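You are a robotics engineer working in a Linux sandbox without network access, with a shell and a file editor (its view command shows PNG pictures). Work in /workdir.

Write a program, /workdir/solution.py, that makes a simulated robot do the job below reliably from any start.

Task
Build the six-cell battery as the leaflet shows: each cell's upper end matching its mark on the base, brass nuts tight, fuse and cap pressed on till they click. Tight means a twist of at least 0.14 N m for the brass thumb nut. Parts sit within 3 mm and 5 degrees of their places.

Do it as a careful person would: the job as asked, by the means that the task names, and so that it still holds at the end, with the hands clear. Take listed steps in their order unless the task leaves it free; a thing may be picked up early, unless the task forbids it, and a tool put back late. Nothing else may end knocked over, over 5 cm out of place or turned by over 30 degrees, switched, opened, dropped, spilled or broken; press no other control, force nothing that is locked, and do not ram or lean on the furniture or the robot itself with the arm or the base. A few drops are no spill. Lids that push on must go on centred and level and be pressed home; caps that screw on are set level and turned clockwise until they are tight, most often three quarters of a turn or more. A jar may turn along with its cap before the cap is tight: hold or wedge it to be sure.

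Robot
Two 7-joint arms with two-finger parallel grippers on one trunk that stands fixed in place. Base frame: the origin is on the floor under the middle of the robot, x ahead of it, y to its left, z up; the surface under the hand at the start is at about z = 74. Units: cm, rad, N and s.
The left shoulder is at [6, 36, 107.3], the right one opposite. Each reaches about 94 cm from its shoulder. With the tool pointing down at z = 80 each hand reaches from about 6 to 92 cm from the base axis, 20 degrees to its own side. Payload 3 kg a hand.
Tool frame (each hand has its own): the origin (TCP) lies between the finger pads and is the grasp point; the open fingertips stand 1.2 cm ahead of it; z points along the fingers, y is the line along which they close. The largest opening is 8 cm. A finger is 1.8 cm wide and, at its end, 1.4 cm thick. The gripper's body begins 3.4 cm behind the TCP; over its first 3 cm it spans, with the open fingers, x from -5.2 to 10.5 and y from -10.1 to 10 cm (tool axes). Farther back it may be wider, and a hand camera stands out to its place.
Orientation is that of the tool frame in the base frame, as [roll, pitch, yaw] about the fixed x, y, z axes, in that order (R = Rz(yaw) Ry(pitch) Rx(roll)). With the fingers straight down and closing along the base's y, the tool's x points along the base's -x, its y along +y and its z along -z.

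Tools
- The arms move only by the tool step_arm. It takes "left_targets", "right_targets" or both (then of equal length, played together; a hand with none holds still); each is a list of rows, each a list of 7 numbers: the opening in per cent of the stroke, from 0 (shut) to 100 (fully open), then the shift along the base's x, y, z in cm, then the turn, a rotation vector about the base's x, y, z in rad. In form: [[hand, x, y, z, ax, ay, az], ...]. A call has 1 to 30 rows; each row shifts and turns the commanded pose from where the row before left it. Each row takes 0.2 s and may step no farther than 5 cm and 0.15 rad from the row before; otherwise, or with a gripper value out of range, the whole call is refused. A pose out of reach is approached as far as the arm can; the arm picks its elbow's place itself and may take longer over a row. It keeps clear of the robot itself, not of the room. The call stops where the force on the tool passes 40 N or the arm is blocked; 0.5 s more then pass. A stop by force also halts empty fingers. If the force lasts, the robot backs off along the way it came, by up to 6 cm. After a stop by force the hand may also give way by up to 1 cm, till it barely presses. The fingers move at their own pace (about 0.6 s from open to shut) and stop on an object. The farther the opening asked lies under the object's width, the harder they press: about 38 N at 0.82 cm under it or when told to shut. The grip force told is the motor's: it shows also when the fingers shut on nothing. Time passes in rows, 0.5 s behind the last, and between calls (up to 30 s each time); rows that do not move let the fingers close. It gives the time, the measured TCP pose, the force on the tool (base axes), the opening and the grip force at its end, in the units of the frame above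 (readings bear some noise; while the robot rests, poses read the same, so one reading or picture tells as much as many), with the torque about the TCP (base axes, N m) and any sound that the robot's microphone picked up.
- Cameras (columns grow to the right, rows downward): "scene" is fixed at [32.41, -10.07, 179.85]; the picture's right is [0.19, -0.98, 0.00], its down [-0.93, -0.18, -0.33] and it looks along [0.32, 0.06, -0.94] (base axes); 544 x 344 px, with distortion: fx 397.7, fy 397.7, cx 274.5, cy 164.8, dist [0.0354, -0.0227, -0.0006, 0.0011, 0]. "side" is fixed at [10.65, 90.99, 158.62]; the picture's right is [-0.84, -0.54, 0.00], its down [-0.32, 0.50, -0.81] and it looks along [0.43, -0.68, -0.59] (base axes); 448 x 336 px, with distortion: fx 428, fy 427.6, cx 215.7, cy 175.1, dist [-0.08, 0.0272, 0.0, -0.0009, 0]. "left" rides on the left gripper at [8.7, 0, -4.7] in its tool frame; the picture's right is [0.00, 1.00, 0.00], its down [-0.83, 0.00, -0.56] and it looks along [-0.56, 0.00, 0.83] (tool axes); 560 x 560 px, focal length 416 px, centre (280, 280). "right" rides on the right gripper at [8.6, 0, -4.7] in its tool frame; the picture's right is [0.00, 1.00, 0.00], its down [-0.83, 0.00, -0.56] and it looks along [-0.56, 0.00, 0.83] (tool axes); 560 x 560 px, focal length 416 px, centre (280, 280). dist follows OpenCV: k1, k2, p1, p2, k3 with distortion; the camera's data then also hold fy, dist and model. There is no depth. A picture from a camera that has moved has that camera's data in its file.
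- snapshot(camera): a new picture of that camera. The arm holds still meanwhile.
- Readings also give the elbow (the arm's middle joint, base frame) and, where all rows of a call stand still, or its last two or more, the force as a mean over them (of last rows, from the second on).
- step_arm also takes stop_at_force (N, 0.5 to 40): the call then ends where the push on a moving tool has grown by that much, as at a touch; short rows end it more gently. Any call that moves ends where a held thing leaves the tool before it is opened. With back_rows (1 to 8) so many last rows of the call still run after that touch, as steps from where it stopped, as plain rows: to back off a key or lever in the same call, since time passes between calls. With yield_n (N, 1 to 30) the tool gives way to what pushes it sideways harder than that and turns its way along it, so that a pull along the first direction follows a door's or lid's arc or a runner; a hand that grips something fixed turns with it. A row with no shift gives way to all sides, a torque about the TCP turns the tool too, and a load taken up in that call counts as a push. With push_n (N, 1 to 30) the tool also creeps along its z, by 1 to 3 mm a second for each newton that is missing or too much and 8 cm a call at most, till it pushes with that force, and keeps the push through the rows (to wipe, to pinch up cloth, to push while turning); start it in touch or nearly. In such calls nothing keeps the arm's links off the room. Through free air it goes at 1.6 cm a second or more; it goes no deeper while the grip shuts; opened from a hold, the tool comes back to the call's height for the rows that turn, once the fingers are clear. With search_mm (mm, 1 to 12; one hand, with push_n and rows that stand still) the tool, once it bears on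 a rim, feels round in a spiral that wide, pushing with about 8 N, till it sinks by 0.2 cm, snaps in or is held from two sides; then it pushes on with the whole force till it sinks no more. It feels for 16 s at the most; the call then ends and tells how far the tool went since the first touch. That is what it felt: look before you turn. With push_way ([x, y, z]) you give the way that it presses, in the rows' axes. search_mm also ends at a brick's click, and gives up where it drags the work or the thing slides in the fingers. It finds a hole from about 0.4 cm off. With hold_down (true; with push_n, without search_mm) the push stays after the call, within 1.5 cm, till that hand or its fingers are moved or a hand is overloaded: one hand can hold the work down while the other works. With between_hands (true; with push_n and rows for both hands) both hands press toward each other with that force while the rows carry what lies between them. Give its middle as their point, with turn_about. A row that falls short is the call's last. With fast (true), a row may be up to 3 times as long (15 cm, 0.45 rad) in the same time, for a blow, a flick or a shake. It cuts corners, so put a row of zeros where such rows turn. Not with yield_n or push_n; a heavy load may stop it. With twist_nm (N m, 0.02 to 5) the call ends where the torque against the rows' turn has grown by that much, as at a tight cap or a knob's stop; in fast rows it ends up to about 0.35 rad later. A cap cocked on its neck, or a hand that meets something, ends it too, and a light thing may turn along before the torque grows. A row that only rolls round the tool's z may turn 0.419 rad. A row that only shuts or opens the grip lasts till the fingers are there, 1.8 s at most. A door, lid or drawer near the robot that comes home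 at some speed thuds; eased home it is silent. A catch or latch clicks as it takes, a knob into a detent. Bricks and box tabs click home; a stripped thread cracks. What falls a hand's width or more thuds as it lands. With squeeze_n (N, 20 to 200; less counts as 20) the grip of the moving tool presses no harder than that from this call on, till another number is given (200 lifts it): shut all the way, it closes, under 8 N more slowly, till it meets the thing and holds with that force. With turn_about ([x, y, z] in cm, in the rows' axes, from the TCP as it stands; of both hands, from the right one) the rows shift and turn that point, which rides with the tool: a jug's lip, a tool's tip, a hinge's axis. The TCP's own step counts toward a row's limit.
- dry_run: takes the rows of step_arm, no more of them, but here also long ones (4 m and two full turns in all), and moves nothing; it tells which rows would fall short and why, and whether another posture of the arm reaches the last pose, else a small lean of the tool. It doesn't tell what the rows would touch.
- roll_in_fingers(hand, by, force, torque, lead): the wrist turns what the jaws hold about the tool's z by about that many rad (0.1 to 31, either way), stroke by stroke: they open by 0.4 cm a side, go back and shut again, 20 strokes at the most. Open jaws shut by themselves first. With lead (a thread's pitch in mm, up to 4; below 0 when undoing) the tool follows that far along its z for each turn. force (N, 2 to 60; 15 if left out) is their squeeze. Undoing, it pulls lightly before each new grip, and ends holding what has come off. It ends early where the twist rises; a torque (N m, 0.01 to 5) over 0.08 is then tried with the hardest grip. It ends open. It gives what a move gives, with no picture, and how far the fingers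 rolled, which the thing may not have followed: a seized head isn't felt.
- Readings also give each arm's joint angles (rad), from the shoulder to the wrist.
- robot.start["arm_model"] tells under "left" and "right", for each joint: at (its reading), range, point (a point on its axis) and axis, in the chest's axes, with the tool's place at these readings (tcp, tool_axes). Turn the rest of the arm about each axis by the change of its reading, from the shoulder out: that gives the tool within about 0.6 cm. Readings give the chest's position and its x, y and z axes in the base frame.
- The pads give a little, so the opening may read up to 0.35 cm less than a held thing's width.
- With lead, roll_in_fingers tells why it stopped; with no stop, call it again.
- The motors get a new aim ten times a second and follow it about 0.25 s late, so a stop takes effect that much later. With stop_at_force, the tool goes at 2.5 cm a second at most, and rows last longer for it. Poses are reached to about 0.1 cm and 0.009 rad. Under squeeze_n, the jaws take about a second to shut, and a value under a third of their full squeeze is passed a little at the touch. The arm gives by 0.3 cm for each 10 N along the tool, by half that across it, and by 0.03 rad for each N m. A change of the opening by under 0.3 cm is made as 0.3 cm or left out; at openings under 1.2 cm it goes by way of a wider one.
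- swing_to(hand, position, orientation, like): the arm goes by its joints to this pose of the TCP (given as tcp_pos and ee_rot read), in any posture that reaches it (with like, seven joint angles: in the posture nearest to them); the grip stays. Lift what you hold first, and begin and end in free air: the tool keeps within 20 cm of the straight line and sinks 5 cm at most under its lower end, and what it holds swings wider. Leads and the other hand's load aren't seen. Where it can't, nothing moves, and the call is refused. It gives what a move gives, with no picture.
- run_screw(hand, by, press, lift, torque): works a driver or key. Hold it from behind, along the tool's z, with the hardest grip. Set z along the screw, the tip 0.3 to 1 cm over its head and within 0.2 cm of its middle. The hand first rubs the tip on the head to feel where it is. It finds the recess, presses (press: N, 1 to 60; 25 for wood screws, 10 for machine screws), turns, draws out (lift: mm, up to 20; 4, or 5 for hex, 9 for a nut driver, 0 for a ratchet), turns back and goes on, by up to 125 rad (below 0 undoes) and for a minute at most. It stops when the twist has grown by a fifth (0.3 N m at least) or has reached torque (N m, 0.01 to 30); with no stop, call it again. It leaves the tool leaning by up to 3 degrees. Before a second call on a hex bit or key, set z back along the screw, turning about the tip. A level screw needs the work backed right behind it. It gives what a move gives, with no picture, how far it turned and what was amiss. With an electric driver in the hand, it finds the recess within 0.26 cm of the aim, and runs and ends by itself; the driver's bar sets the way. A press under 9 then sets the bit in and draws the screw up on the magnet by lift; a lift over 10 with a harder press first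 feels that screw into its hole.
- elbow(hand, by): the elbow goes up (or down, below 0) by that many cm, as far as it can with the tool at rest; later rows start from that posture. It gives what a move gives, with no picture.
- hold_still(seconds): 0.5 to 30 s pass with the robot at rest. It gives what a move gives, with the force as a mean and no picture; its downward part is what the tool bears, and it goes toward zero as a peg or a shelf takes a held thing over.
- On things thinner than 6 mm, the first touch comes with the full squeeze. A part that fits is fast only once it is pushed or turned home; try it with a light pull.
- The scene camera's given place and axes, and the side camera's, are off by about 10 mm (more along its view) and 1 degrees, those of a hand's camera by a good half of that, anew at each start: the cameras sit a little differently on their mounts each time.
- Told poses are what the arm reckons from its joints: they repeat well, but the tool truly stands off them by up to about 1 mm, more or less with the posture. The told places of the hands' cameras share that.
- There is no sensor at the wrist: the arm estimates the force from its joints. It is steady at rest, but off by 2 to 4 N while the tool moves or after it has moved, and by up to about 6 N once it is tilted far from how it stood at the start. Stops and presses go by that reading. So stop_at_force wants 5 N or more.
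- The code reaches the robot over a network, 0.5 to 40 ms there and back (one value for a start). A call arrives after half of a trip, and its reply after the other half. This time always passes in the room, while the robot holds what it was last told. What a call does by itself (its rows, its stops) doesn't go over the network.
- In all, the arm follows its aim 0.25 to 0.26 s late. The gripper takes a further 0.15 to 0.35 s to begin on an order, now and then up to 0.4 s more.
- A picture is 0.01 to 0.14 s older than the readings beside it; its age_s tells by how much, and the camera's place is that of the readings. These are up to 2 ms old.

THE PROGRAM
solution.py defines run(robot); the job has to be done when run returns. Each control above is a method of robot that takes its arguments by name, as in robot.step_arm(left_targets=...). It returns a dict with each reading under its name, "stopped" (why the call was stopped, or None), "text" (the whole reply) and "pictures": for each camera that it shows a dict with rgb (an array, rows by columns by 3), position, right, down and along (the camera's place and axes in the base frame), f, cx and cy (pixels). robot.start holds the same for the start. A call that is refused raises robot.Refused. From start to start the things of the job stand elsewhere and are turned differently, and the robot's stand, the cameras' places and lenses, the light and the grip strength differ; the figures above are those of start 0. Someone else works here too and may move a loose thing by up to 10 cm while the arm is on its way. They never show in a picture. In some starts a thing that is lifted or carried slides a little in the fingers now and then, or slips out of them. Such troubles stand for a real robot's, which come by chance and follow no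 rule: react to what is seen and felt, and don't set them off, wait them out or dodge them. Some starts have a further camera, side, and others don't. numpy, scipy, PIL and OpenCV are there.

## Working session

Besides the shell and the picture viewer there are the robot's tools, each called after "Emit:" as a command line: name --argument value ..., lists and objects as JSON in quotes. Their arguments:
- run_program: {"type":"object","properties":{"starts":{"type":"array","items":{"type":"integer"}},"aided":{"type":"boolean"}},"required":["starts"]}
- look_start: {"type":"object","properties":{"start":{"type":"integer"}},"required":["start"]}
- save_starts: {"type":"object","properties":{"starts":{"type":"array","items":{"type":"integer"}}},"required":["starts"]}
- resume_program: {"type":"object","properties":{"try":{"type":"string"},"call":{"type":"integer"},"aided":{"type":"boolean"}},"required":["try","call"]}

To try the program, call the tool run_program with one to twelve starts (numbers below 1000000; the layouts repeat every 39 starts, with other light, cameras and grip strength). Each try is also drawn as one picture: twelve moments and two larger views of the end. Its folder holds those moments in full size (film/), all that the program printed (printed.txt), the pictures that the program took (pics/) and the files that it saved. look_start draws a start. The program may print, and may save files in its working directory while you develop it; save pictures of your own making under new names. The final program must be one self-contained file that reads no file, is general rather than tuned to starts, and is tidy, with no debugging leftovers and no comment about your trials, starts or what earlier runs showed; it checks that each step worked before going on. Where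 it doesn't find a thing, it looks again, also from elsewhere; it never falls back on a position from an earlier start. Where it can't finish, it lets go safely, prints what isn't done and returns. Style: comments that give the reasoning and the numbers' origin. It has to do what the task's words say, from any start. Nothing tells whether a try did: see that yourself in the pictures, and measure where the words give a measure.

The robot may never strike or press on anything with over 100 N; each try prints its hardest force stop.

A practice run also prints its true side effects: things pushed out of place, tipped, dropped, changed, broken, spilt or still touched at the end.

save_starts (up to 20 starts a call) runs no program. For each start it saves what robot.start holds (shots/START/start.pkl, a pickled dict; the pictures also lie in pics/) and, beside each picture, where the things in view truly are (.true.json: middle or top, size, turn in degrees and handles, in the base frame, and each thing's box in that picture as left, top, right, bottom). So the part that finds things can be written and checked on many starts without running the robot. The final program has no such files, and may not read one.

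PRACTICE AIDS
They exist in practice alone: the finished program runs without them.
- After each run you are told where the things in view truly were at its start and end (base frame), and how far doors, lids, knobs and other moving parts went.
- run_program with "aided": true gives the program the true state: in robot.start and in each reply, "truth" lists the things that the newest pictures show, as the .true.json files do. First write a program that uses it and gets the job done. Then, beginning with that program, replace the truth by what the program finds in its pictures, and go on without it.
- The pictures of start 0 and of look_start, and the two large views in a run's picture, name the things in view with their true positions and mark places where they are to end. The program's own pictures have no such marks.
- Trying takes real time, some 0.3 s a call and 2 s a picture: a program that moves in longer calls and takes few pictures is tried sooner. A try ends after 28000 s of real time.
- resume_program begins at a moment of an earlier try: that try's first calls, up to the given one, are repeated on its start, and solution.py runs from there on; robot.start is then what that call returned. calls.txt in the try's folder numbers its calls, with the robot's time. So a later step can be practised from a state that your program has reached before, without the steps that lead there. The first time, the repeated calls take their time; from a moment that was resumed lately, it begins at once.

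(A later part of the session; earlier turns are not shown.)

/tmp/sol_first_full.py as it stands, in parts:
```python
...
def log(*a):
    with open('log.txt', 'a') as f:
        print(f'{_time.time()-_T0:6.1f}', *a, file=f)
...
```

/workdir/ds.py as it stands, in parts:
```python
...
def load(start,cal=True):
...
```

```bash
cd /workdir && cat exp/forget.py; awk '$2>1285 && $2<1305' runs/057_start260/calls.txt | tr '\n' ';'; echo; for d in runs/04[0-7]* runs/05[0-2]*; do [ -f $d/log.txt ] && awk -v d=$d '/PUT .* fuse/{f=1} /PUT .* cap/{f=0} f&&$2=="IN"{s=s" "$3(($4=="True")?"c":"")} END{if(s) printf "%s:%s; ", substr(d,6), s}' $d/log.txt; done; echo; sed -n 400,470p src/g_plan.py; grep -n "FUSE" src/c_parts.py
```

```text
def run(robot):
    robot = prepare(robot)  #DBG
    job = Job(robot)
    restore(job)
    job.bench.loose, job.stale = [], True
    try:
        job.build()
        print('The battery is built.')
    except (Failure, robot.Refused) as failure:
        left = [step.kind.name for step in STEPS[job.done:]] + ['tightening the nuts'] * (not job.tight)
        print(f'Stopped because {failure}. Not done: {", ".join(left)}.')
    job.withdraw()
    truth(job, 'all')  #DBG
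1072 1285.3 s step_arm;1073 1286.6 s step_arm;1074 1288.2 s step_arm;1075 1288.9 s step_arm;1076 1289.0 s snapshot;1077 1289.7 s step_arm;1078 1290.5 s step_arm;1079 1291.6 s step_arm;1080 1292.3 s step_arm;1081 1293.1 s step_arm;1082 1294.1 s step_arm;1083 1294.1 s snapshot;1084 1295.3 s step_arm;1085 1295.4 s dry_run;1086 1298.1 s step_arm;1087 1298.1 s snapshot;1088 1299.0 s step_arm;1089 1299.1 s snapshot;1090 1302.0 s dry_run;1091 1302.9 s step_arm;1092 1303.6 s step_arm;1093 1303.7 s snapshot;
040_start106: 10.85; 040_start113: 10.95; 040_start115: 11.01; 040_start116: 10.93; 040_start78: 11.05; 040_start79: 10.89; 040_start80: 10.95; 040_start81: 10.95; 040_start84: 10.78; 040_start85: 11.03; 040_start87: 10.83c; 040_start91: 10.88; 043_start121: 10.76; 043_start125: 10.98; 043_start127: 10.97; 043_start129: 10.87; 043_start131: 11.07; 043_start132: 10.74; 043_start133: 10.77; 043_start136: 10.95; 043_start138: 10.82; 043_start139: 11.02; 043_start155: 10.82; 045_start132: 11.0; 046_start140: 11.19 11.77 11.08; 046_start142: 11.12 11.08; 046_start148: 11.09; 047_start122: 10.83; 047_start127: 10.85; 047_start144: 10.88; 047_start146: 10.81; 047_start149: 10.95; 047_start150: 10.86; 047_start151: 10.67; 047_start153: 10.8; 047_start156: 11.05; 047_start157: 10.88; 047_start158: 11.05; 047_start159: 11.02; 

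        def first_cost(lying):
            # The hand is 20 cm wide, so parts within half of that hinder each other, tall ones most.
            gaps = np.array([tree.query(lying.middle[:2])[0] for tree in others])
            tall = part.kind in CELLS and not wanted
            # The place that it has just been taken from was no good.
            again = distance(lying.middle, part.middle) < 4
            return (again + 0.02 * distance(lying.middle[:2], (56, 0)) + 0.15 * max(11 - gaps[0], 0)
                    + (0.2 if tall else 0.02) * np.maximum(12 - gaps, 0).sum())

        def judge(lying):
            ready = wanted and not toppled(lying.pose)
            pick = self.direct_pick(lying, step, part, 2) if ready else self.any_pick(lying, finished)
            return pick[0] if pick else 20

        opening = min(arm.width + 1.2, STROKE)
        spots = (self.best_spot(arm, part, *way, opening, first_cost, judge, cramped)
                 for way in restings(part.kind, arm.held, opening) for cramped in (False, True))
        return next(filter(None, spots), None)

    def awkwardness(self, base):
        """A quick cost for building where a base stands: too far, too near, or hemming parts in."""
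        posts = apply(base.pose, [(x, 0, 0) for x in (-POST_X, POST_X)])
        far = max(distance(post[:2], arm.shoulder[:2]) for post in posts for arm in self.arms)
        ring = (posts[:, None] + 13 * np.array([EX, -EX, EY, -EY])).reshape(-1, 3)
        gaps = [np.linalg.norm(np.maximum(np.abs(apply(inverse(base.pose), part.middle)[:2]) - (9, 0), 0))
                for part in self.loose]
        # Upright fingers reach 80 cm from a shoulder; 4 are kept in hand.
        return (0.6 * max(far - 76, 0) + 0.5 * max(38 - posts[:, 0].min(), 0)
                + 0.5 * max(self.room.leaflets[map_cells(ring)].max() - 6, 0)
                + 0.3 * np.maximum(8 - np.array(gaps), 0).sum())

    def dead_ends(self, base):
        """A slow cost for what could not be done at all with the base standing there."""
        relief, fuse = Relief(self.room, [Part(BUILT[-1], base.pose)]), STEPS[-2]
        held = Grasp(Part(FUSE, pose(TABLE * EZ)), HOLDS[FUSE][0], 23 * DEG, np.zeros(2)).held
        fuse_fits = any(arm.reaches(fuse.place(base.pose, height, spin) @ inverse(held)) for arm in self.arms
                        for _, spin, height in puts(arm, held, fuse, base.pose, relief))
        relief = Relief(self.room, [base])
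        stuck = [part for part in self.loose if base.gap(part.middle) < 12
                 and not any(self.picks(part, relief, skewed) for skewed in (False, True))]
        return 10 * (len(stuck) + (not fuse_fits))

    def better_site(self):
        """(arm, grasp, tool pose) for moving the base to a handier place, or None if it may stay."""
        base = self.battery
        staying = self.awkwardness(base) + self.dead_ends(base)
        if staying < 1.5 * self.DETOUR:
            return None

        def first_cost(other):
            move = difference(base.pose, other.pose)
            return self.awkwardness(other) + 0.06 * np.linalg.norm(move[:2]) + 0.5 * abs(move[5])

        options = []
        for cost, arm, grasp in self.picks(base, self.relief(base), False)[:3]:
            spot = arm.reaches(grasp.tool) and self.best_spot(
                arm, base, np.eye(4), inverse(grasp.held), grasp.opening, first_cost, self.dead_ends)
            if spot and cost + spot[0] + 0.5 * self.DETOUR < staying:
                options.append((cost + spot[0], arm, grasp, spot[1]))
        return min(options, key=lambda option: option[0])[1:] if options else None

    def hemmed_in(self):
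        """The loose parts that would be a good deal harder to take once the battery is built."""
        def cost(part, battery):
            return min([pick[0] for pick in self.picks(part, Relief(self.room, [battery]), False)], default=9)

        built = Part(BUILT[-1], self.battery.pose)
        return [part for part in self.loose if part.kind not in (LINK, BLACK) and self.battery.gap(part.middle) < 12
                and cost(part, built) > cost(part, self.battery) + (0.3 if part.kind is NUT else 1.2)]
61:                 *[np.pi * EX] * (self not in (FUSE, BLACK))]
76:SOCKET_X, FUSE_X = -4.0, 3.2
80:WINDOWS = [outline(1.72, 0.95, 0, (SOCKET_X, 0)), outline(3.76, 1.52, 0, (FUSE_X, 0))]
100:    Prism('black', 3.6, 1.4, 0.2, 1.7, 0.1, (FUSE_X, 0))], 1, floor=0.3)
112:# The fuse is described lying flat, with its blades along +y; FUSE_UP stands it on its body's foot.
113:FUSE = Kind('fuse', [Prism('purple', 2.85, 1.95, 0.03, 0.87, 0.05, (0, -0.6), spacing=0.15),
115:FUSE_UP = pose(axes=turn(-np.pi / 2 * EX)) @ pose((0, -0.4, -0.45))
116:CELLS, SMALL = (PLUS, MINUS), (NUT, CAP, FUSE)
```

```bash
cd /workdir && for d in runs/04[0-7]*; do [ -f $d/log.txt ] && awk -v d=$d '/PUT .* fuse/{f=1} /PUT .* cap/{f=0} f&&$2=="IN"{s=s" IN"$3(($4=="True")?"c":"")} f&&$2=="SEEN"{gsub(/[\[\]]/," "); s=s" S"$7} f&&$2=="PRESSED"{s=s" P"$3":"$4(($5=="True")?"c":"")} END{if(s) printf "%s:%s\n", substr(d,6), s}' $d/log.txt; done; ./lg 046_start140 | awk '/PUT .* fuse/{f=1} /PUT .* cap/{f=0} f' | cut -c1-250 | head -75
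```

```text
040_start106: IN10.85 S10.731 P20:0.16c S10.552
040_start113: IN10.95 S10.975 P20:0.1c S10.564
040_start115: IN11.01 S10.961 P20:0.39c S10.601
040_start116: IN10.93 S10.922 P20:0.17c S10.617
040_start78: IN11.05 S10.927 P20:0.11c S10.565
040_start79: IN10.89 S11.055 P20:0.11c S10.592
040_start80: IN10.95 S11.046 P20:0.51 S10.889 P28:0.15c S10.526
040_start81: IN10.95 S10.917 P20:0.11c S10.549
040_start84: IN10.78 S10.909 P20:0.14c S10.571
040_start85: IN11.03 S11.02 P20:0.11c S10.544
040_start87: IN10.83c S10.642
040_start91: IN10.88 S10.977 P20:0.13c S10.619
043_start121: IN10.76 S10.906 P20:0.14c S10.564
043_start125: IN10.98 S10.984 P20:0.21c S10.473
043_start127: IN10.97 S10.965 P20:0.16c S10.541
043_start129: IN10.87 S10.695 P20:0.09c S10.393
043_start131: IN11.07 S10.888 P20:0.18c S10.589
043_start132: IN10.74 S10.919 P20:0.12c S10.561
043_start133: IN10.77 S10.753 P20:0.1c S10.593
043_start136: IN10.95 S10.967 P20:0.49 S10.905 P28:0.11c S10.559
043_start138: IN10.82 S10.919 P20:0.09c S10.515
043_start139: IN11.02 S10.967 P20:0.17c S10.476
043_start155: IN10.82 S11.106 P20:0.11c S10.587
045_start132: IN11.0 S10.867 P20:0.09c S10.484
046_start140: IN11.19 IN11.77 IN11.08 S10.89 P20:0.09c S10.629
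046_start142: IN11.12 IN11.08 S10.769 P20:0.13c S10.37
046_start148: IN11.09 S11.04 P20:0.11c S10.521
047_start122: IN10.83 S10.968 P20:0.12c S10.546
047_start127: IN10.85 S10.911 P20:0.14c S10.485
047_start144: IN10.88 S10.881 P20:0.45 S10.806 P28:0.08c S10.538
047_start146: IN10.81 S10.912 P20:0.16c S10.5
047_start149: IN10.95 S10.869 P20:0.11c S10.519
047_start150: IN10.86 S10.873 P20:0.09c S10.589
047_start151: IN10.67 S10.851 P20:0.13c S10.563
047_start153: IN10.8 S10.886 P20:0.06c S10.556
047_start156: IN11.05 S10.908 P20:0.42 S10.752 P28:0.04c S10.447
047_start157: IN10.88 S10.899 P20:0.1c S10.584
047_start158: IN11.05 S10.904 P20:0.1c S10.496
047_start159: IN11.02 S10.935 P20:0.43 S10.756 P28:0.07c S10.444
 831.3 PUT left fuse (0, 0) (0.0, 10.5)
 833.5     +'left': 22} t=1052.1 L[42.95, 10.79, 88.75] F[-3.4, 2.3, 1.5] w2.82 J[-1.5, -0.6, 2.4, 2.2, -0.5, 1.3, -0.6] | 
 834.1     picture 265 left
 835.1     +'left': 7} t=1054.1 L[54.59, 7.54, 88.72] F[-4.2, 1.8, 3.0] w2.82 J[-1.7, -0.8, 2.4, 1.8, -0.5, 1.4, -0.8] | 
 835.6     picture 266 left
 835.8 LOCATE 2 0.68 0.68 [52.673 11.899 74.   ] [ 0.099 -0.34  -0.156  0.    -0.003 -0.001]
 837.1     +'left': 2} t=1055.3 L[49.34, 11.74, 88.12] F[-2.4, 0.5, 0.3] w2.82 J[-1.6, -0.7, 2.4, 2.0, -0.6, 1.3, -0.7] | 
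 837.7     picture 267 left
 837.8 HELD fuse 1.2 0 [ 0.002  0.017  0.004 -0.     0.    -0.005]
 839.2     +'left': 1} t=1056.3 L[49.35, 11.71, 87.66] F[-3.3, 1.3, 1.8] w2.82 J[-1.6, -0.7, 2.4, 2.0, -0.5, 1.3, -0.7] | 
 840.6     +'left': 1, 'stop_at_force': 8} t=1057.0 L[49.36, 11.7, 87.03] F[-4.1, 1.6, 1.5] w2.82 J[-1.6, -0.7, 2.4, 2.0, -0.5, 1.3, -0.7] | 
 841.1     picture 268 left
 841.3 HELD fuse 1.21 0 [ 0.016  0.015 -0.005 -0.     0.    -0.004]
 841.7 LOCATE 3 0.7 0.7 [52.675 11.904 74.   ] [-0.001 -0.006 -0.    -0.     0.    -0.   ]
 845.4     +'left': 2} t=1058.6 L[49.36, 11.7, 87.25] F[-4.7, 0.1, 1.0] w2.82 J[-1.6, -0.7, 2.4, 2.0, -0.6, 1.3, -0.7] | 
 847.4     +'left': 2} t=1059.5 L[49.31, 11.63, 87.35] F[-3.8, 2.0, 1.7] w2.82 J[-1.6, -0.7, 2.4, 2.0, -0.5, 1.3, -0.7] | 
 849.4     +'left': 2} t=1060.4 L[49.38, 11.65, 87.25] F[-3.7, 2.2, 1.5] w2.82 J[-1.6, -0.7, 2.4, 2.0, -0.5, 1.3, -0.7] | 
 851.0     +'left': 2} t=1061.4 L[49.4, 11.66, 87.33] F[-3.1, 1.4, 1.5] w2.82 J[-1.6, -0.7, 2.4, 2.0, -0.5, 1.3, -0.7] | 
 852.8     +'left': 2} t=1062.3 L[49.31, 11.69, 87.32] F[-2.9, 1.4, 1.2] w2.82 J[-1.6, -0.7, 2.4, 2.0, -0.6, 1.3, -0.7] | 
 854.3     +'left': 2} t=1063.2 L[49.37, 11.74, 87.34] F[-4.5, 0.7, 0.2] w2.82 J[-1.6, -0.7, 2.4, 2.0, -0.5, 1.3, -0.7] | 
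 854.3 AT [ 2.906 -0.085 12.193  3.506 -0.083 12.192]
 861.7     +'left': 11, 'stop_at_force': 14} t=1065.4 L[49.36, 11.59, 86.35] F[-5.5, -0.3, 0.2] w2.82 J[-1.6, -0.7, 2.4, 2.0, -0.5, 1.3, -0.7] | stopped in row 8 (left hand): the force on the tool changed by as much as was asked; the commanded pose n
 862.3     picture 269 left
 862.4 HELD fuse 1.27 0 [ 0.01   0.017 -0.004 -0.     0.    -0.008]
 862.4 IN 11.19 False
 867.8     +'left': 4} t=1066.9 L[49.4, 11.73, 87.85] F[-4.2, 1.7, -0.6] w2.82 J[-1.6, -0.7, 2.4, 2.0, -0.5, 1.3, -0.7] | 
 867.9 PUT left fuse (0, 0.09) (0.0, 10.5)
 870.2     +'left': 6} t=1068.7 L[43.04, 11.15, 88.82] F[-3.1, 1.7, 1.6] w2.82 J[-1.5, -0.6, 2.4, 2.2, -0.5, 1.3, -0.6] | 
 870.6     picture 270 left
 871.5     +'left': 7} t=1070.7 L[54.62, 7.87, 88.92] F[-4.2, -0.2, 2.1] w2.82 J[-1.7, -0.8, 2.4, 1.8, -0.5, 1.3, -0.8] | 
 871.9     picture 271 left
 872.2 LOCATE 2 0.59 0.59 [52.642 11.976 74.   ] [ 0.052 -0.06   0.     0.    -0.    -0.01 ]
 873.4     +'left': 2} t=1071.9 L[49.36, 11.83, 88.37] F[-3.9, 1.1, 0.5] w2.82 J[-1.6, -0.7, 2.4, 2.1, -0.6, 1.3, -0.7] | 
 873.9     picture 272 left
 874.0 HELD fuse 1.2 0 [ 0.008  0.017 -0.006  0.     0.    -0.002]
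 875.7     +'left': 1} t=1072.8 L[49.37, 11.82, 87.93] F[-4.7, 1.2, 1.4] w2.82 J[-1.6, -0.7, 2.4, 2.1, -0.6, 1.3, -0.7] | 
 877.2     +'left': 1, 'stop_at_force': 8} t=1073.6 L[49.5, 11.81, 87.35] F[-4.1, 0.9, 1.1] w2.82 J[-1.6, -0.7, 2.4, 2.0, -0.5, 1.2, -0.7] | 
 877.7     picture 273 left
 877.8 HELD fuse 1.23 0 [ 0.004  0.016 -0.003  0.     0.    -0.003]
 878.2 LOCATE 3 0.6 0.6 [52.639 11.991 74.   ] [ 0.007 -0.013 -0.    -0.     0.     0.   ]
 880.8     +'left': 2} t=1075.0 L[49.36, 11.78, 87.34] F[-3.8, 0.1, 1.8] w2.82 J[-1.6, -0.7, 2.4, 2.1, -0.6, 1.2, -0.7] | 
 882.7     +'left': 2} t=1076.0 L[49.47, 11.79, 87.38] F[-3.2, 1.2, 1.6] w2.82 J[-1.6, -0.7, 2.4, 2.0, -0.5, 1.2, -0.7] | 
 884.5     +'left': 2} t=1077.0 L[49.41, 11.68, 87.36] F[-3.4, 1.2, 2.1] w2.82 J[-1.6, -0.7, 2.4, 2.0, -0.5, 1.2, -0.7] | 
 886.3     +'left': 2} t=1077.9 L[49.37, 11.71, 87.29] F[-2.9, 0.5, 1.7] w2.82 J[-1.6, -0.7, 2.4, 2.0, -0.5, 1.3, -0.7] | 
 888.1     +'left': 2} t=1078.9 L[49.38, 11.74, 87.39] F[-3.3, 1.2, 1.6] w2.82 J[-1.6, -0.7, 2.4, 2.0, -0.5, 1.2, -0.7] | 
 889.8     +'left': 2} t=1079.8 L[49.46, 11.78, 87.39] F[-3.5, 0.4, 1.7] w2.82 J[-1.6, -0.7, 2.4, 2.0, -0.6, 1.2, -0.7] | 
 889.8 AT [ 2.78  -0.05  12.188  3.38  -0.049 12.188]
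 895.0     +'left': 11, 'stop_at_force': 14} t=1081.4 L[49.39, 11.76, 86.98] F[-5.4, 1.1, 1.5] w2.82 J[-1.6, -0.7, 2.4, 2.0, -0.5, 1.2, -0.7] | stopped in row 5 (left hand): the force on the tool changed by as much as was asked; the commanded pose no
 895.6     picture 274 left
 895.7 HELD fuse 1.19 0 [ 0.026  0.015 -0.002  0.    -0.    -0.002]
 895.7 IN 11.77 False
 899.7     +'left': 4} t=1082.9 L[49.47, 11.71, 88.52] F[-4.1, 0.3, -0.4] w2.82 J[-1.6, -0.7, 2.4, 2.0, -0.6, 1.3, -0.7] | 
 899.8 PUT left fuse (0, -0.09) (0.0, 10.5)
 900.9     +'left': 2} t=1083.9 L[54.36, 7.81, 89.02] F[-3.6, 2.5, 1.8] w2.82 J[-1.7, -0.8, 2.4, 1.8, -0.5, 1.3, -0.8] | 
 901.4     picture 275 left
 902.3     +'left': 7} t=1085.8 L[42.83, 11.34, 88.78] F[-3.9, 0.7, 1.0] w2.82 J[-1.5, -0.6, 2.4, 2.2, -0.6, 1.3, -0.6] | 
 902.9     picture 276 left
 903.2 LOCATE 2 0.63 0.63 [52.717 12.011 74.   ] [-0.069 -0.041  0.     0.     0.    -0.001]
 905.3     +'left': 6} t=1087.9 L[49.42, 11.79, 88.47] F[-3.9, 1.9, 1.3] w2.82 J[-1.6, -0.7, 2.4, 2.1, -0.6, 1.3, -0.7] | 
 905.8     picture 277 left
 906.0 HELD fuse 1.15 0 [ 0.001  0.009 -0.003  0.    -0.     0.   ]
 907.9     +'left': 1} t=1088.8 L[49.38, 11.79, 87.96] F[-3.4, 1.7, 1.4] w2.82 J[-1.6, -0.7, 2.4, 2.1, -0.6, 1.2, -0.7] | 
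 909.5     +'left': 1, 'stop_at_force': 8} t=1089.6 L[49.39, 11.81, 87.39] F[-3.9, 1.5, 1.2] w2.82 J[-1.6, -0.7, 2.4, 2.1, -0.6, 1.2, -0.7] | 
 910.1     picture 278 left
 910.2 HELD fuse 1.2 0 [-0.011  0.006 -0.     0.     0.    -0.002]
 910.5 LOCATE 3 0.64 0.64 [52.716 12.011 74.   ] [ 0.001 -0.    -0.     0.    -0.     0.   ]
 913.1     +'left': 2} t=1091.0 L[49.36, 11.83, 87.42] F[-3.6, 2.0, -0.2] w2.82 J[-1.6, -0.7, 2.4, 2.1, -0.5, 1.2, -0.7] | 
 914.9     +'left': 2} t=1092.0 L[49.35, 11.8, 87.39] F[-3.6, 2.4, 1.1] w2.82 J[-1.6, -0.7, 2.4, 2.1, -0.5, 1.2, -0.7] | 
 914.9 AT [ 2.972  0.    12.16   3.572  0.002 12.158]
 922.4     +'left': 11, 'stop_at_force': 14} t=1094.2 L[49.31, 11.78, 86.3] F[-3.6, 1.0, 0.5] w2.82 J[-1.6, -0.7, 2.4, 2.0, -0.5, 1.2, -0.7] | stopped in row 9 (left hand): the force on the tool changed by as much as was asked; the commanded pose now
 922.9     picture 279 left
 923.2 HELD fuse 1.17 0 [-0.006  0.001 -0.     0.    -0.    -0.003]
 923.2 IN 11.08 False
 925.5     +'left': 1} t=1095.6 L[49.31, 11.78, 86.31] F[-3.3, 1.4, 1.4] w4.12 J[-1.6, -0.7, 2.4, 2.0, -0.5, 1.2, -0.7] | 
 926.0     +'left': 3} t=1096.8 L[49.31, 11.77, 89.32] F[-4.1, 0.6, 0.1] w4.12 J[-1.6, -0.7, 2.4, 2.1, -0.6, 1.3, -0.7] | 
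```

```bash
cd /workdir && python3 - <<'EOF'
import glob,collections,numpy as np
D=collections.defaultdict(list)
for d in sorted(glob.glob('runs/04[0-7]*')+glob.glob('runs/049*')+glob.glob('runs/05[0-6]*')):
    try: L=open(d+'/log.txt').read().splitlines()
    except: continue
    k=None
    for l in L:
        w=l.split()
        if len(w)>3 and w[1]=='PUT': k=w[3] if w[3] not in('plus','minus') else 'cell'
        if len(w)>3 and w[1]=='IN': D[k].append(float(w[2]))
for k,v in D.items():
    v=np.array(v); b=np.round(v/0.05)*0.05 if k in('nut','cap','fuse') else np.round(v,1)
    print(k,len(v),' '.join(f'{a:.2f}:{n}' for a,n in sorted(collections.Counter(np.round(b,2)).items())))
EOF
for s in 251 252 253 254 255 256 257 258 259 261 262; do echo -n "$s: "; python3 - $s <<'EOF'
import glob,json,sys,numpy as np
run='runs/057_start'+sys.argv[1]
fs=sorted(glob.glob(run+'/pics/*.json'),key=lambda f:int(f.split('/')[-1].split('_')[0]))
n=0; zs=[]
for f in fs[4:]:
    j=json.load(open(f)); R=np.column_stack([j[k] for k in ('right','down','along')])
    a=-0.5975; Ry=np.array([[np.cos(a),0,np.sin(a)],[0,1,0],[-np.sin(a),0,np.cos(a)]]); Rz=np.array([[0,-1,0],[1,0,0],[0,0,1]])
    Rt=R@(Ry@Rz).T; p=np.array(j['position'])-Rt@np.array([8.572,0,-4.748])
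    if Rt[2,2]>-0.6 and Rt[2,0]>0.7 and p[2]<88.2: zs.append(round(float(p[2]),1))
print(zs)
EOF
done
```

```text
link 79 9.50:1 9.60:39 9.70:37 9.80:2
black 80 9.60:42 9.70:36 9.80:1 10.90:1
cell 492 1.40:1 1.50:23 1.60:166 1.70:205 1.80:72 1.90:7 2.00:1 2.50:1 2.60:4 2.70:1 2.80:6 2.90:1 3.00:3 3.10:1
grey 99 9.50:1 9.60:32 9.70:37 9.80:5 9.90:3 10.00:1 10.60:1 10.70:6 10.80:10 10.90:2 11.00:1
contact 87 9.60:39 9.70:36 9.80:2 9.90:1 10.70:2 10.80:3 10.90:2 11.00:1 11.10:1
cover 84 9.60:39 9.70:37 9.80:2 10.60:3 10.70:1 10.80:1 10.90:1
nut 166 10.45:6 10.50:60 10.55:74 10.60:16 10.70:1 10.75:1 10.80:1 10.85:2 10.95:2 11.25:3
fuse 57 10.65:2 10.75:5 10.80:5 10.85:6 10.90:7 10.95:8 11.00:7 11.05:6 11.10:8 11.15:1 11.20:1 11.75:1
cap 75 10.25:2 10.30:12 10.35:24 10.40:12 10.45:1 10.65:6 10.70:4 10.75:7 10.80:5 10.85:2
251: [87.6, 86.1]
252: [87.4, 86.3]
253: [87.5, 86.4]
254: [87.5, 86.1]
255: [87.2, 86.0]
256: [87.6, 86.3]
257: [87.4, 87.5, 86.2]
258: [81.5, 87.5, 86.0]
259: [87.3, 86.0]
261: [87.4, 86.2]
262: [87.6, 86.4]
```

```bash
cd /workdir && for d in runs/04[0-7]* runs/049* runs/050*; do [ -f $d/log.txt ] && awk -v d=$d '/PUT .* cap/{f=1; a=$5 $6} f&&$2=="IN"{s=s" "a $3(($4=="True")?"c":"")} f&&$2=="SEEN"{gsub(/[\[\]]/," "); s=s" S"$7} END{if(s) printf "%s:%s\n", substr(d,6), s}' $d/log.txt; done; grep -n "^CAP" -A4 src/c_parts.py; sed -n 95,101p src/c_parts.py
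```

```text
040_start106: (0,0)10.37 S10.327 S10.142
040_start113: (0,0)10.36 S10.31 S10.192
040_start115: (0,0)10.32 S10.326 S10.233
040_start116: (0,0)10.63 (0.09,0)10.77 (-0.09,0)10.68 (0,0)10.4 S10.377 S10.358 S10.358 S10.329
040_start78: (0,0)10.4 S10.29 S10.177
040_start79: (0,0)10.33 S10.292 S10.162
040_start80: (0,0)10.32 S10.402 S10.275
040_start81: (0,0)10.76 (0.09,0)10.84 (-0.09,0)10.38 S10.319 S10.192
040_start84: (0,0)10.33 S10.396 S10.203
040_start85: (0,0)10.39 S10.318 S10.193
040_start87: (0,0)10.3 S10.333 S10.216
040_start91: (0,0)10.35 S10.31 S10.329 S10.304
043_start121: (0,0)10.32 S10.348 S10.188
043_start125: (0,0)10.64 (0.09,0)10.24 S10.259 S10.183 S10.166
043_start127: (0,0)10.33 S10.302
043_start129: (0,0)10.33 S10.472 S10.343
043_start131: (0,0)10.38 S10.411 S10.277
043_start132: (0,0)10.27 S10.351 S10.227
043_start133: (0,0)10.36 S10.333 S10.253
043_start136: (0,0)10.32 S10.344 S10.201
043_start138: (0,0)10.39 S10.349 S10.274
043_start139: (0,0)10.33 S10.328 S10.225
043_start155: (0,0)10.72 (0.09,0)10.73 (-0.09,0)10.71 (0,0)10.31 S10.331 S10.225
045_start132: (0,0)10.65 (0,0.09)10.34 S10.318 S10.349
046_start140: (0,0)10.32 S10.305 S10.116
046_start142: (0,0)10.74 (0.09,0)10.67 (-0.09,0)10.34 S10.398 S10.182
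046_start148: (0,0)10.33 S10.325 S10.287
047_start122: (0,0)10.34 S10.387 S10.274
047_start127: (0,0)10.35 S10.339 S10.181
047_start144: (0,0)10.32 S10.4 S10.318
047_start146: (0,0)10.36 S10.321 S10.233
047_start149: (0,0)10.76 (0.09,0)10.76 (-0.09,0)10.35 S10.298 S10.203
047_start150: (0,0)10.37 S10.428 S10.232
047_start151: (0,0)10.8 (0.09,0)10.8 (-0.09,0)10.81 (0,0)10.32 S10.271 S10.251
047_start153: (0,0)10.33 S10.253 S10.084
047_start156: (0,0)10.34 S10.343 S10.223
047_start157: (0,0)10.38 S10.302 S10.218
047_start158: (0,0)10.38 S10.312 S10.245
047_start159: (0,0)10.4 S10.315 S10.31
049_start201: (0,0)10.63 (0.09,0)10.69 (-0.09,0)10.35 S10.178 S10.13
049_start212: (0,0)10.4 S10.314 S10.193
049_start213: (0,0)10.32 S10.42 S10.241
049_start214: (0,0)10.78 (0.09,0)10.84 (-0.09,0)10.35 S10.341 S10.243
049_start215: (0,0)10.32 S10.382 S10.241
049_start216: (0,0)10.33 S10.249 S10.138
049_start217: (0,0)10.3 S10.277 S10.197
049_start218: (0,0)10.74 (0.09,0)10.8 (-0.09,0)10.39 S10.348 S10.345
049_start219: (0,0)10.36 S10.363 S10.23
049_start220: (0,0)10.67 (0.09,0)10.33 S10.262 S10.237
049_start221: (0,0)10.39 S10.236 S10.081
049_start222: (0,0)10.46 S10.254 S10.161
110:CAP = Kind('cap', [Prism('red', 2.15, 1.35, 0.03, 1.56, 0.17, spacing=0.12, under=[outline(1.7, 0.92, spacing=0.12)])],
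111-           2, floor=0.42)
112-# The fuse is described lying flat, with its blades along +y; FUSE_UP stands it on its body's foot.
113-FUSE = Kind('fuse', [Prism('purple', 2.85, 1.95, 0.03, 0.87, 0.05, (0, -0.6), spacing=0.15),
114-                     *[Prism('metal', 0.8, 1.2, 0.39, 0.51, 0, (x, 1.0), spacing=0.15) for x in (-0.8, 0.8)]], 1)
                                  rims=POST_HOLES + [circle(1.58, (x, 0)) for x in CELL_X])], 2)
BOARD = Kind('contact board', [
    Prism('green', 18, 2.8, 0, 0.2, 0.3, under=POST_HOLES,
          rims=POST_HOLES + [outline(0.84, 1.4, 0, (x, 0)) for x in (-6.4, 6.4)]),
    Prism('brass', 1.6, 0.84, 0.2, 2.0, 0.05, (SOCKET_X, 0), spacing=0.15),
    Prism('black', 3.6, 1.4, 0.2, 1.7, 0.1, (FUSE_X, 0))], 1, floor=0.3)
COVER = Kind('cover', [Prism('orange', 18.4, 3.2, 0, 1.0, 0.5, rims=POST_HOLES + WINDOWS,
```

```bash
cd /workdir && cat > tmp/pol.py <<'EOF'
# for final-build runs: the check picture of the sixth cell and the last check picture -> pics/a.png, pics/b.png
import sys,glob,json,cv2,numpy as np
a=-0.5975; Rc=np.array([[np.cos(a),0,np.sin(a)],[0,1,0],[-np.sin(a),0,np.cos(a)]])@np.array([[0,-1,0],[1,0,0],[0,0,1]])
A=[];B=[]
for run in sorted(glob.glob('/workdir/runs/'+sys.argv[1]+'*')):
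    fs=sorted(glob.glob(run+'/pics/*.json'),key=lambda f:int(f.split('/')[-1].split('_')[0]))[4:]
    Z=[]
    for f in fs:
        j=json.load(open(f)); R=np.column_stack([j[k] for k in ('right','down','along')])@Rc.T
        Z.append((np.array(j['position'])-R@np.array([8.572,0,-4.748]))[2] if R[2,2]<-0.999 else 0)
    Z=np.array(Z); g=[k for k in range(len(Z)-1) if abs(Z[k]-91.15)<0.25 and abs(Z[k+1]-91.15)<0.25][0]
    c=[k for k in range(g-1) if abs(Z[k]-88.55)<0.3 and abs(Z[k+1]-88.55)<0.3][-1]
    def im(k):
        i=cv2.imread(fs[k][:-4]+'png'); return i
    def red(i):
        h=cv2.cvtColor(i,cv2.COLOR_BGR2HSV); return (((h[...,0]<5)|(h[...,0]>174))&(h[...,1]>120)&(h[...,2]>60)).sum()
    i=max((im(k) for k in (g,g+1)),key=red) if len(sys.argv)>2 else max((im(k) for k in (c,c+1)),key=red)
    for L,i in((A,i),(B,im(len(fs)-1))):
        i=cv2.resize(i,(400,400),interpolation=cv2.INTER_AREA); cv2.putText(i,run[-3:],(3,18),0,0.6,(0,255,255),2); L.append(i)
for L,n in((A,'a'),(B,'b')):
    L+=[L[0]*0]*(-len(L)%4); cv2.imwrite(f'/workdir/pics/{n}.png',np.vstack([np.hstack(L[k:k+4]) for k in range(0,len(L),4)]))
EOF
python3 tmp/pol.py 057 grey
for d in runs/04[0-7]* runs/049* runs/05[0-6]*; do [ -f $d/log.txt ] && awk '$2=="PUT"{k=$4; if(k=="plus"||k=="minus")k="cell"; match($0,/\([-0-9., ]*\)/); a=substr($0,RSTART,RLENGTH)} $2=="IN"{t=(k=="cell")?2.2:(k=="nut")?10.65:(k=="cap")?10.6:(k=="fuse")?11.4:10.2; gsub(/ /,"",a); print k,a,($3<t)?"ok":"miss"}' $d/log.txt; done | sort | uniq -c | awk '{printf "%s %s %s:%s; ", $2,$3,$4,$1}'
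```

```text
black (0,0) miss:1; black (0,0) ok:78; black (0.09,0) ok:1; cap (-0.09,0) miss:3; cap (-0.09,0) ok:6; cap (0,0) miss:12; cap (0,0) ok:42; cap (0,0.09) ok:1; cap (0.09,0) miss:9; cap (0.09,0) ok:2; cell (-0.09,0) ok:4; cell (0,0) miss:13; cell (0,0) ok:465; cell (0.09,0) miss:4; cell (0.09,0) ok:6; contact (-0.09,0) miss:1; contact (-0.09,0) ok:1; contact (0,0) miss:6; contact (0,0) ok:73; contact (0.09,0) miss:2; contact (0.09,0) ok:4; cover (-0.09,0) ok:1; cover (0,0) miss:5; cover (0,0) ok:73; cover (0.09,0) miss:1; cover (0.09,0) ok:4; fuse (-0.09,0) ok:1; fuse (0,-0.09) ok:1; fuse (0,0) ok:52; fuse (0,0.09) miss:1; fuse (0.09,0) ok:2; grey (-0.09,0) miss:1; grey (-0.09,0) ok:6; grey (0,0) miss:12; grey (0,0) ok:68; grey (0,0.09) ok:1; grey (0.09,0) miss:7; grey (0.09,0) ok:4; link (0,0) ok:79; nut (-0.09,0) miss:1; nut (-0.09,0) ok:1; nut (0,0) miss:7; nut (0,0) ok:150; nut (0.09,0) miss:2; nut (0.09,0) ok:5; Traceback (most recent call last):
  File "/workdir/tmp/pol.py", line 11, in <module>
    Z=np.array(Z); g=[k for k in range(len(Z)-1) if abs(Z[k]-91.15)<0.25 and abs(Z[k+1]-91.15)<0.25][0]
                     ~~~~~~~~~~~~~~~~~~~~~~~~~~~~~~~~~~~~~~~~~~~~~~~~~~~~~~~~~~~~~~~~~~~~~~~~~~~~~~~^^^
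IndexError: list index out of range
```

```bash
cd /workdir && python3 - <<'EOF'
import glob,json,numpy as np
a=-0.5975; Rc=np.array([[np.cos(a),0,np.sin(a)],[0,1,0],[-np.sin(a),0,np.cos(a)]])@np.array([[0,-1,0],[1,0,0],[0,0,1]])
for run in sorted(glob.glob('runs/057*'))[:12]:
    fs=sorted(glob.glob(run+'/pics/*.json'),key=lambda f:int(f.split('/')[-1].split('_')[0]))
    Z=[]
    for f in fs:
        if f.split('/')[-1].startswith('000'): continue
        j=json.load(open(f)); R=np.column_stack([j[k] for k in ('right','down','along')])@Rc.T
        Z.append((np.array(j['position'])-R@np.array([8.572,0,-4.748]))[2] if R[2,2]<-0.999 else 0)
    print(run[-3:],[round(float(z),1) for z in Z if 90<z<92.2][:12])
EOF
```

```text
251 [92.0, 92.0, 90.1, 92.0, 90.1, 90.1, 91.3, 91.3, 90.1, 90.1, 90.0]
252 [90.1, 90.1, 90.1, 90.1, 91.5, 91.9, 90.2, 91.4, 91.3, 90.1]
253 [90.0, 90.0, 90.0, 90.1, 90.1, 90.0, 91.2, 91.2, 90.2, 90.2, 90.2, 90.2]
254 [92.2, 90.1, 90.1, 92.2, 91.1, 91.1, 90.0, 90.0, 90.0, 90.0]
255 [92.0, 92.0, 90.2, 90.1, 90.2, 90.2, 92.0, 90.1, 90.1, 92.2, 91.1, 91.0]
256 [91.9, 92.0, 90.1, 90.2, 92.2, 90.1, 90.1, 90.1, 92.2, 90.2, 90.0, 91.2]
257 [90.0, 91.4, 90.2, 90.1, 90.3, 90.3, 91.2, 91.1, 90.0]
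258 [91.9, 92.0, 90.2, 90.1, 91.4, 91.9, 90.1, 90.2, 90.1, 90.1, 90.1, 90.2]
259 [90.3, 90.2, 90.1, 90.1, 90.2, 90.2, 90.0, 90.0, 90.5, 90.6, 91.3, 91.4]
260 [90.2, 90.1, 90.1, 90.1, 92.0, 90.0, 90.1, 90.2, 90.2, 90.2, 91.2, 91.2]
261 [90.0, 90.1, 90.2, 90.3, 92.1, 90.3, 90.1, 91.4, 90.0, 90.0, 90.1, 90.1]
262 [90.0, 90.2, 90.0, 90.0, 90.0, 90.1, 90.1, 90.1, 90.1, 92.1, 92.2, 90.0]
```

```bash
cd /workdir && sed -i 's/abs(Z\[k\]-91.15)<0.25 and abs(Z\[k+1\]-91.15)<0.25/abs(Z[k]-91.2)<0.3 and abs(Z[k+1]-91.2)<0.3/; s/c=\[k for k in range(g-1) if abs(Z\[k\]-88.55)<0.3 and abs(Z\[k+1\]-88.55)<0.3\]\[-1\]/c=g/' tmp/pol.py && python3 tmp/pol.py 057 grey && echo done
```

```text
done
```

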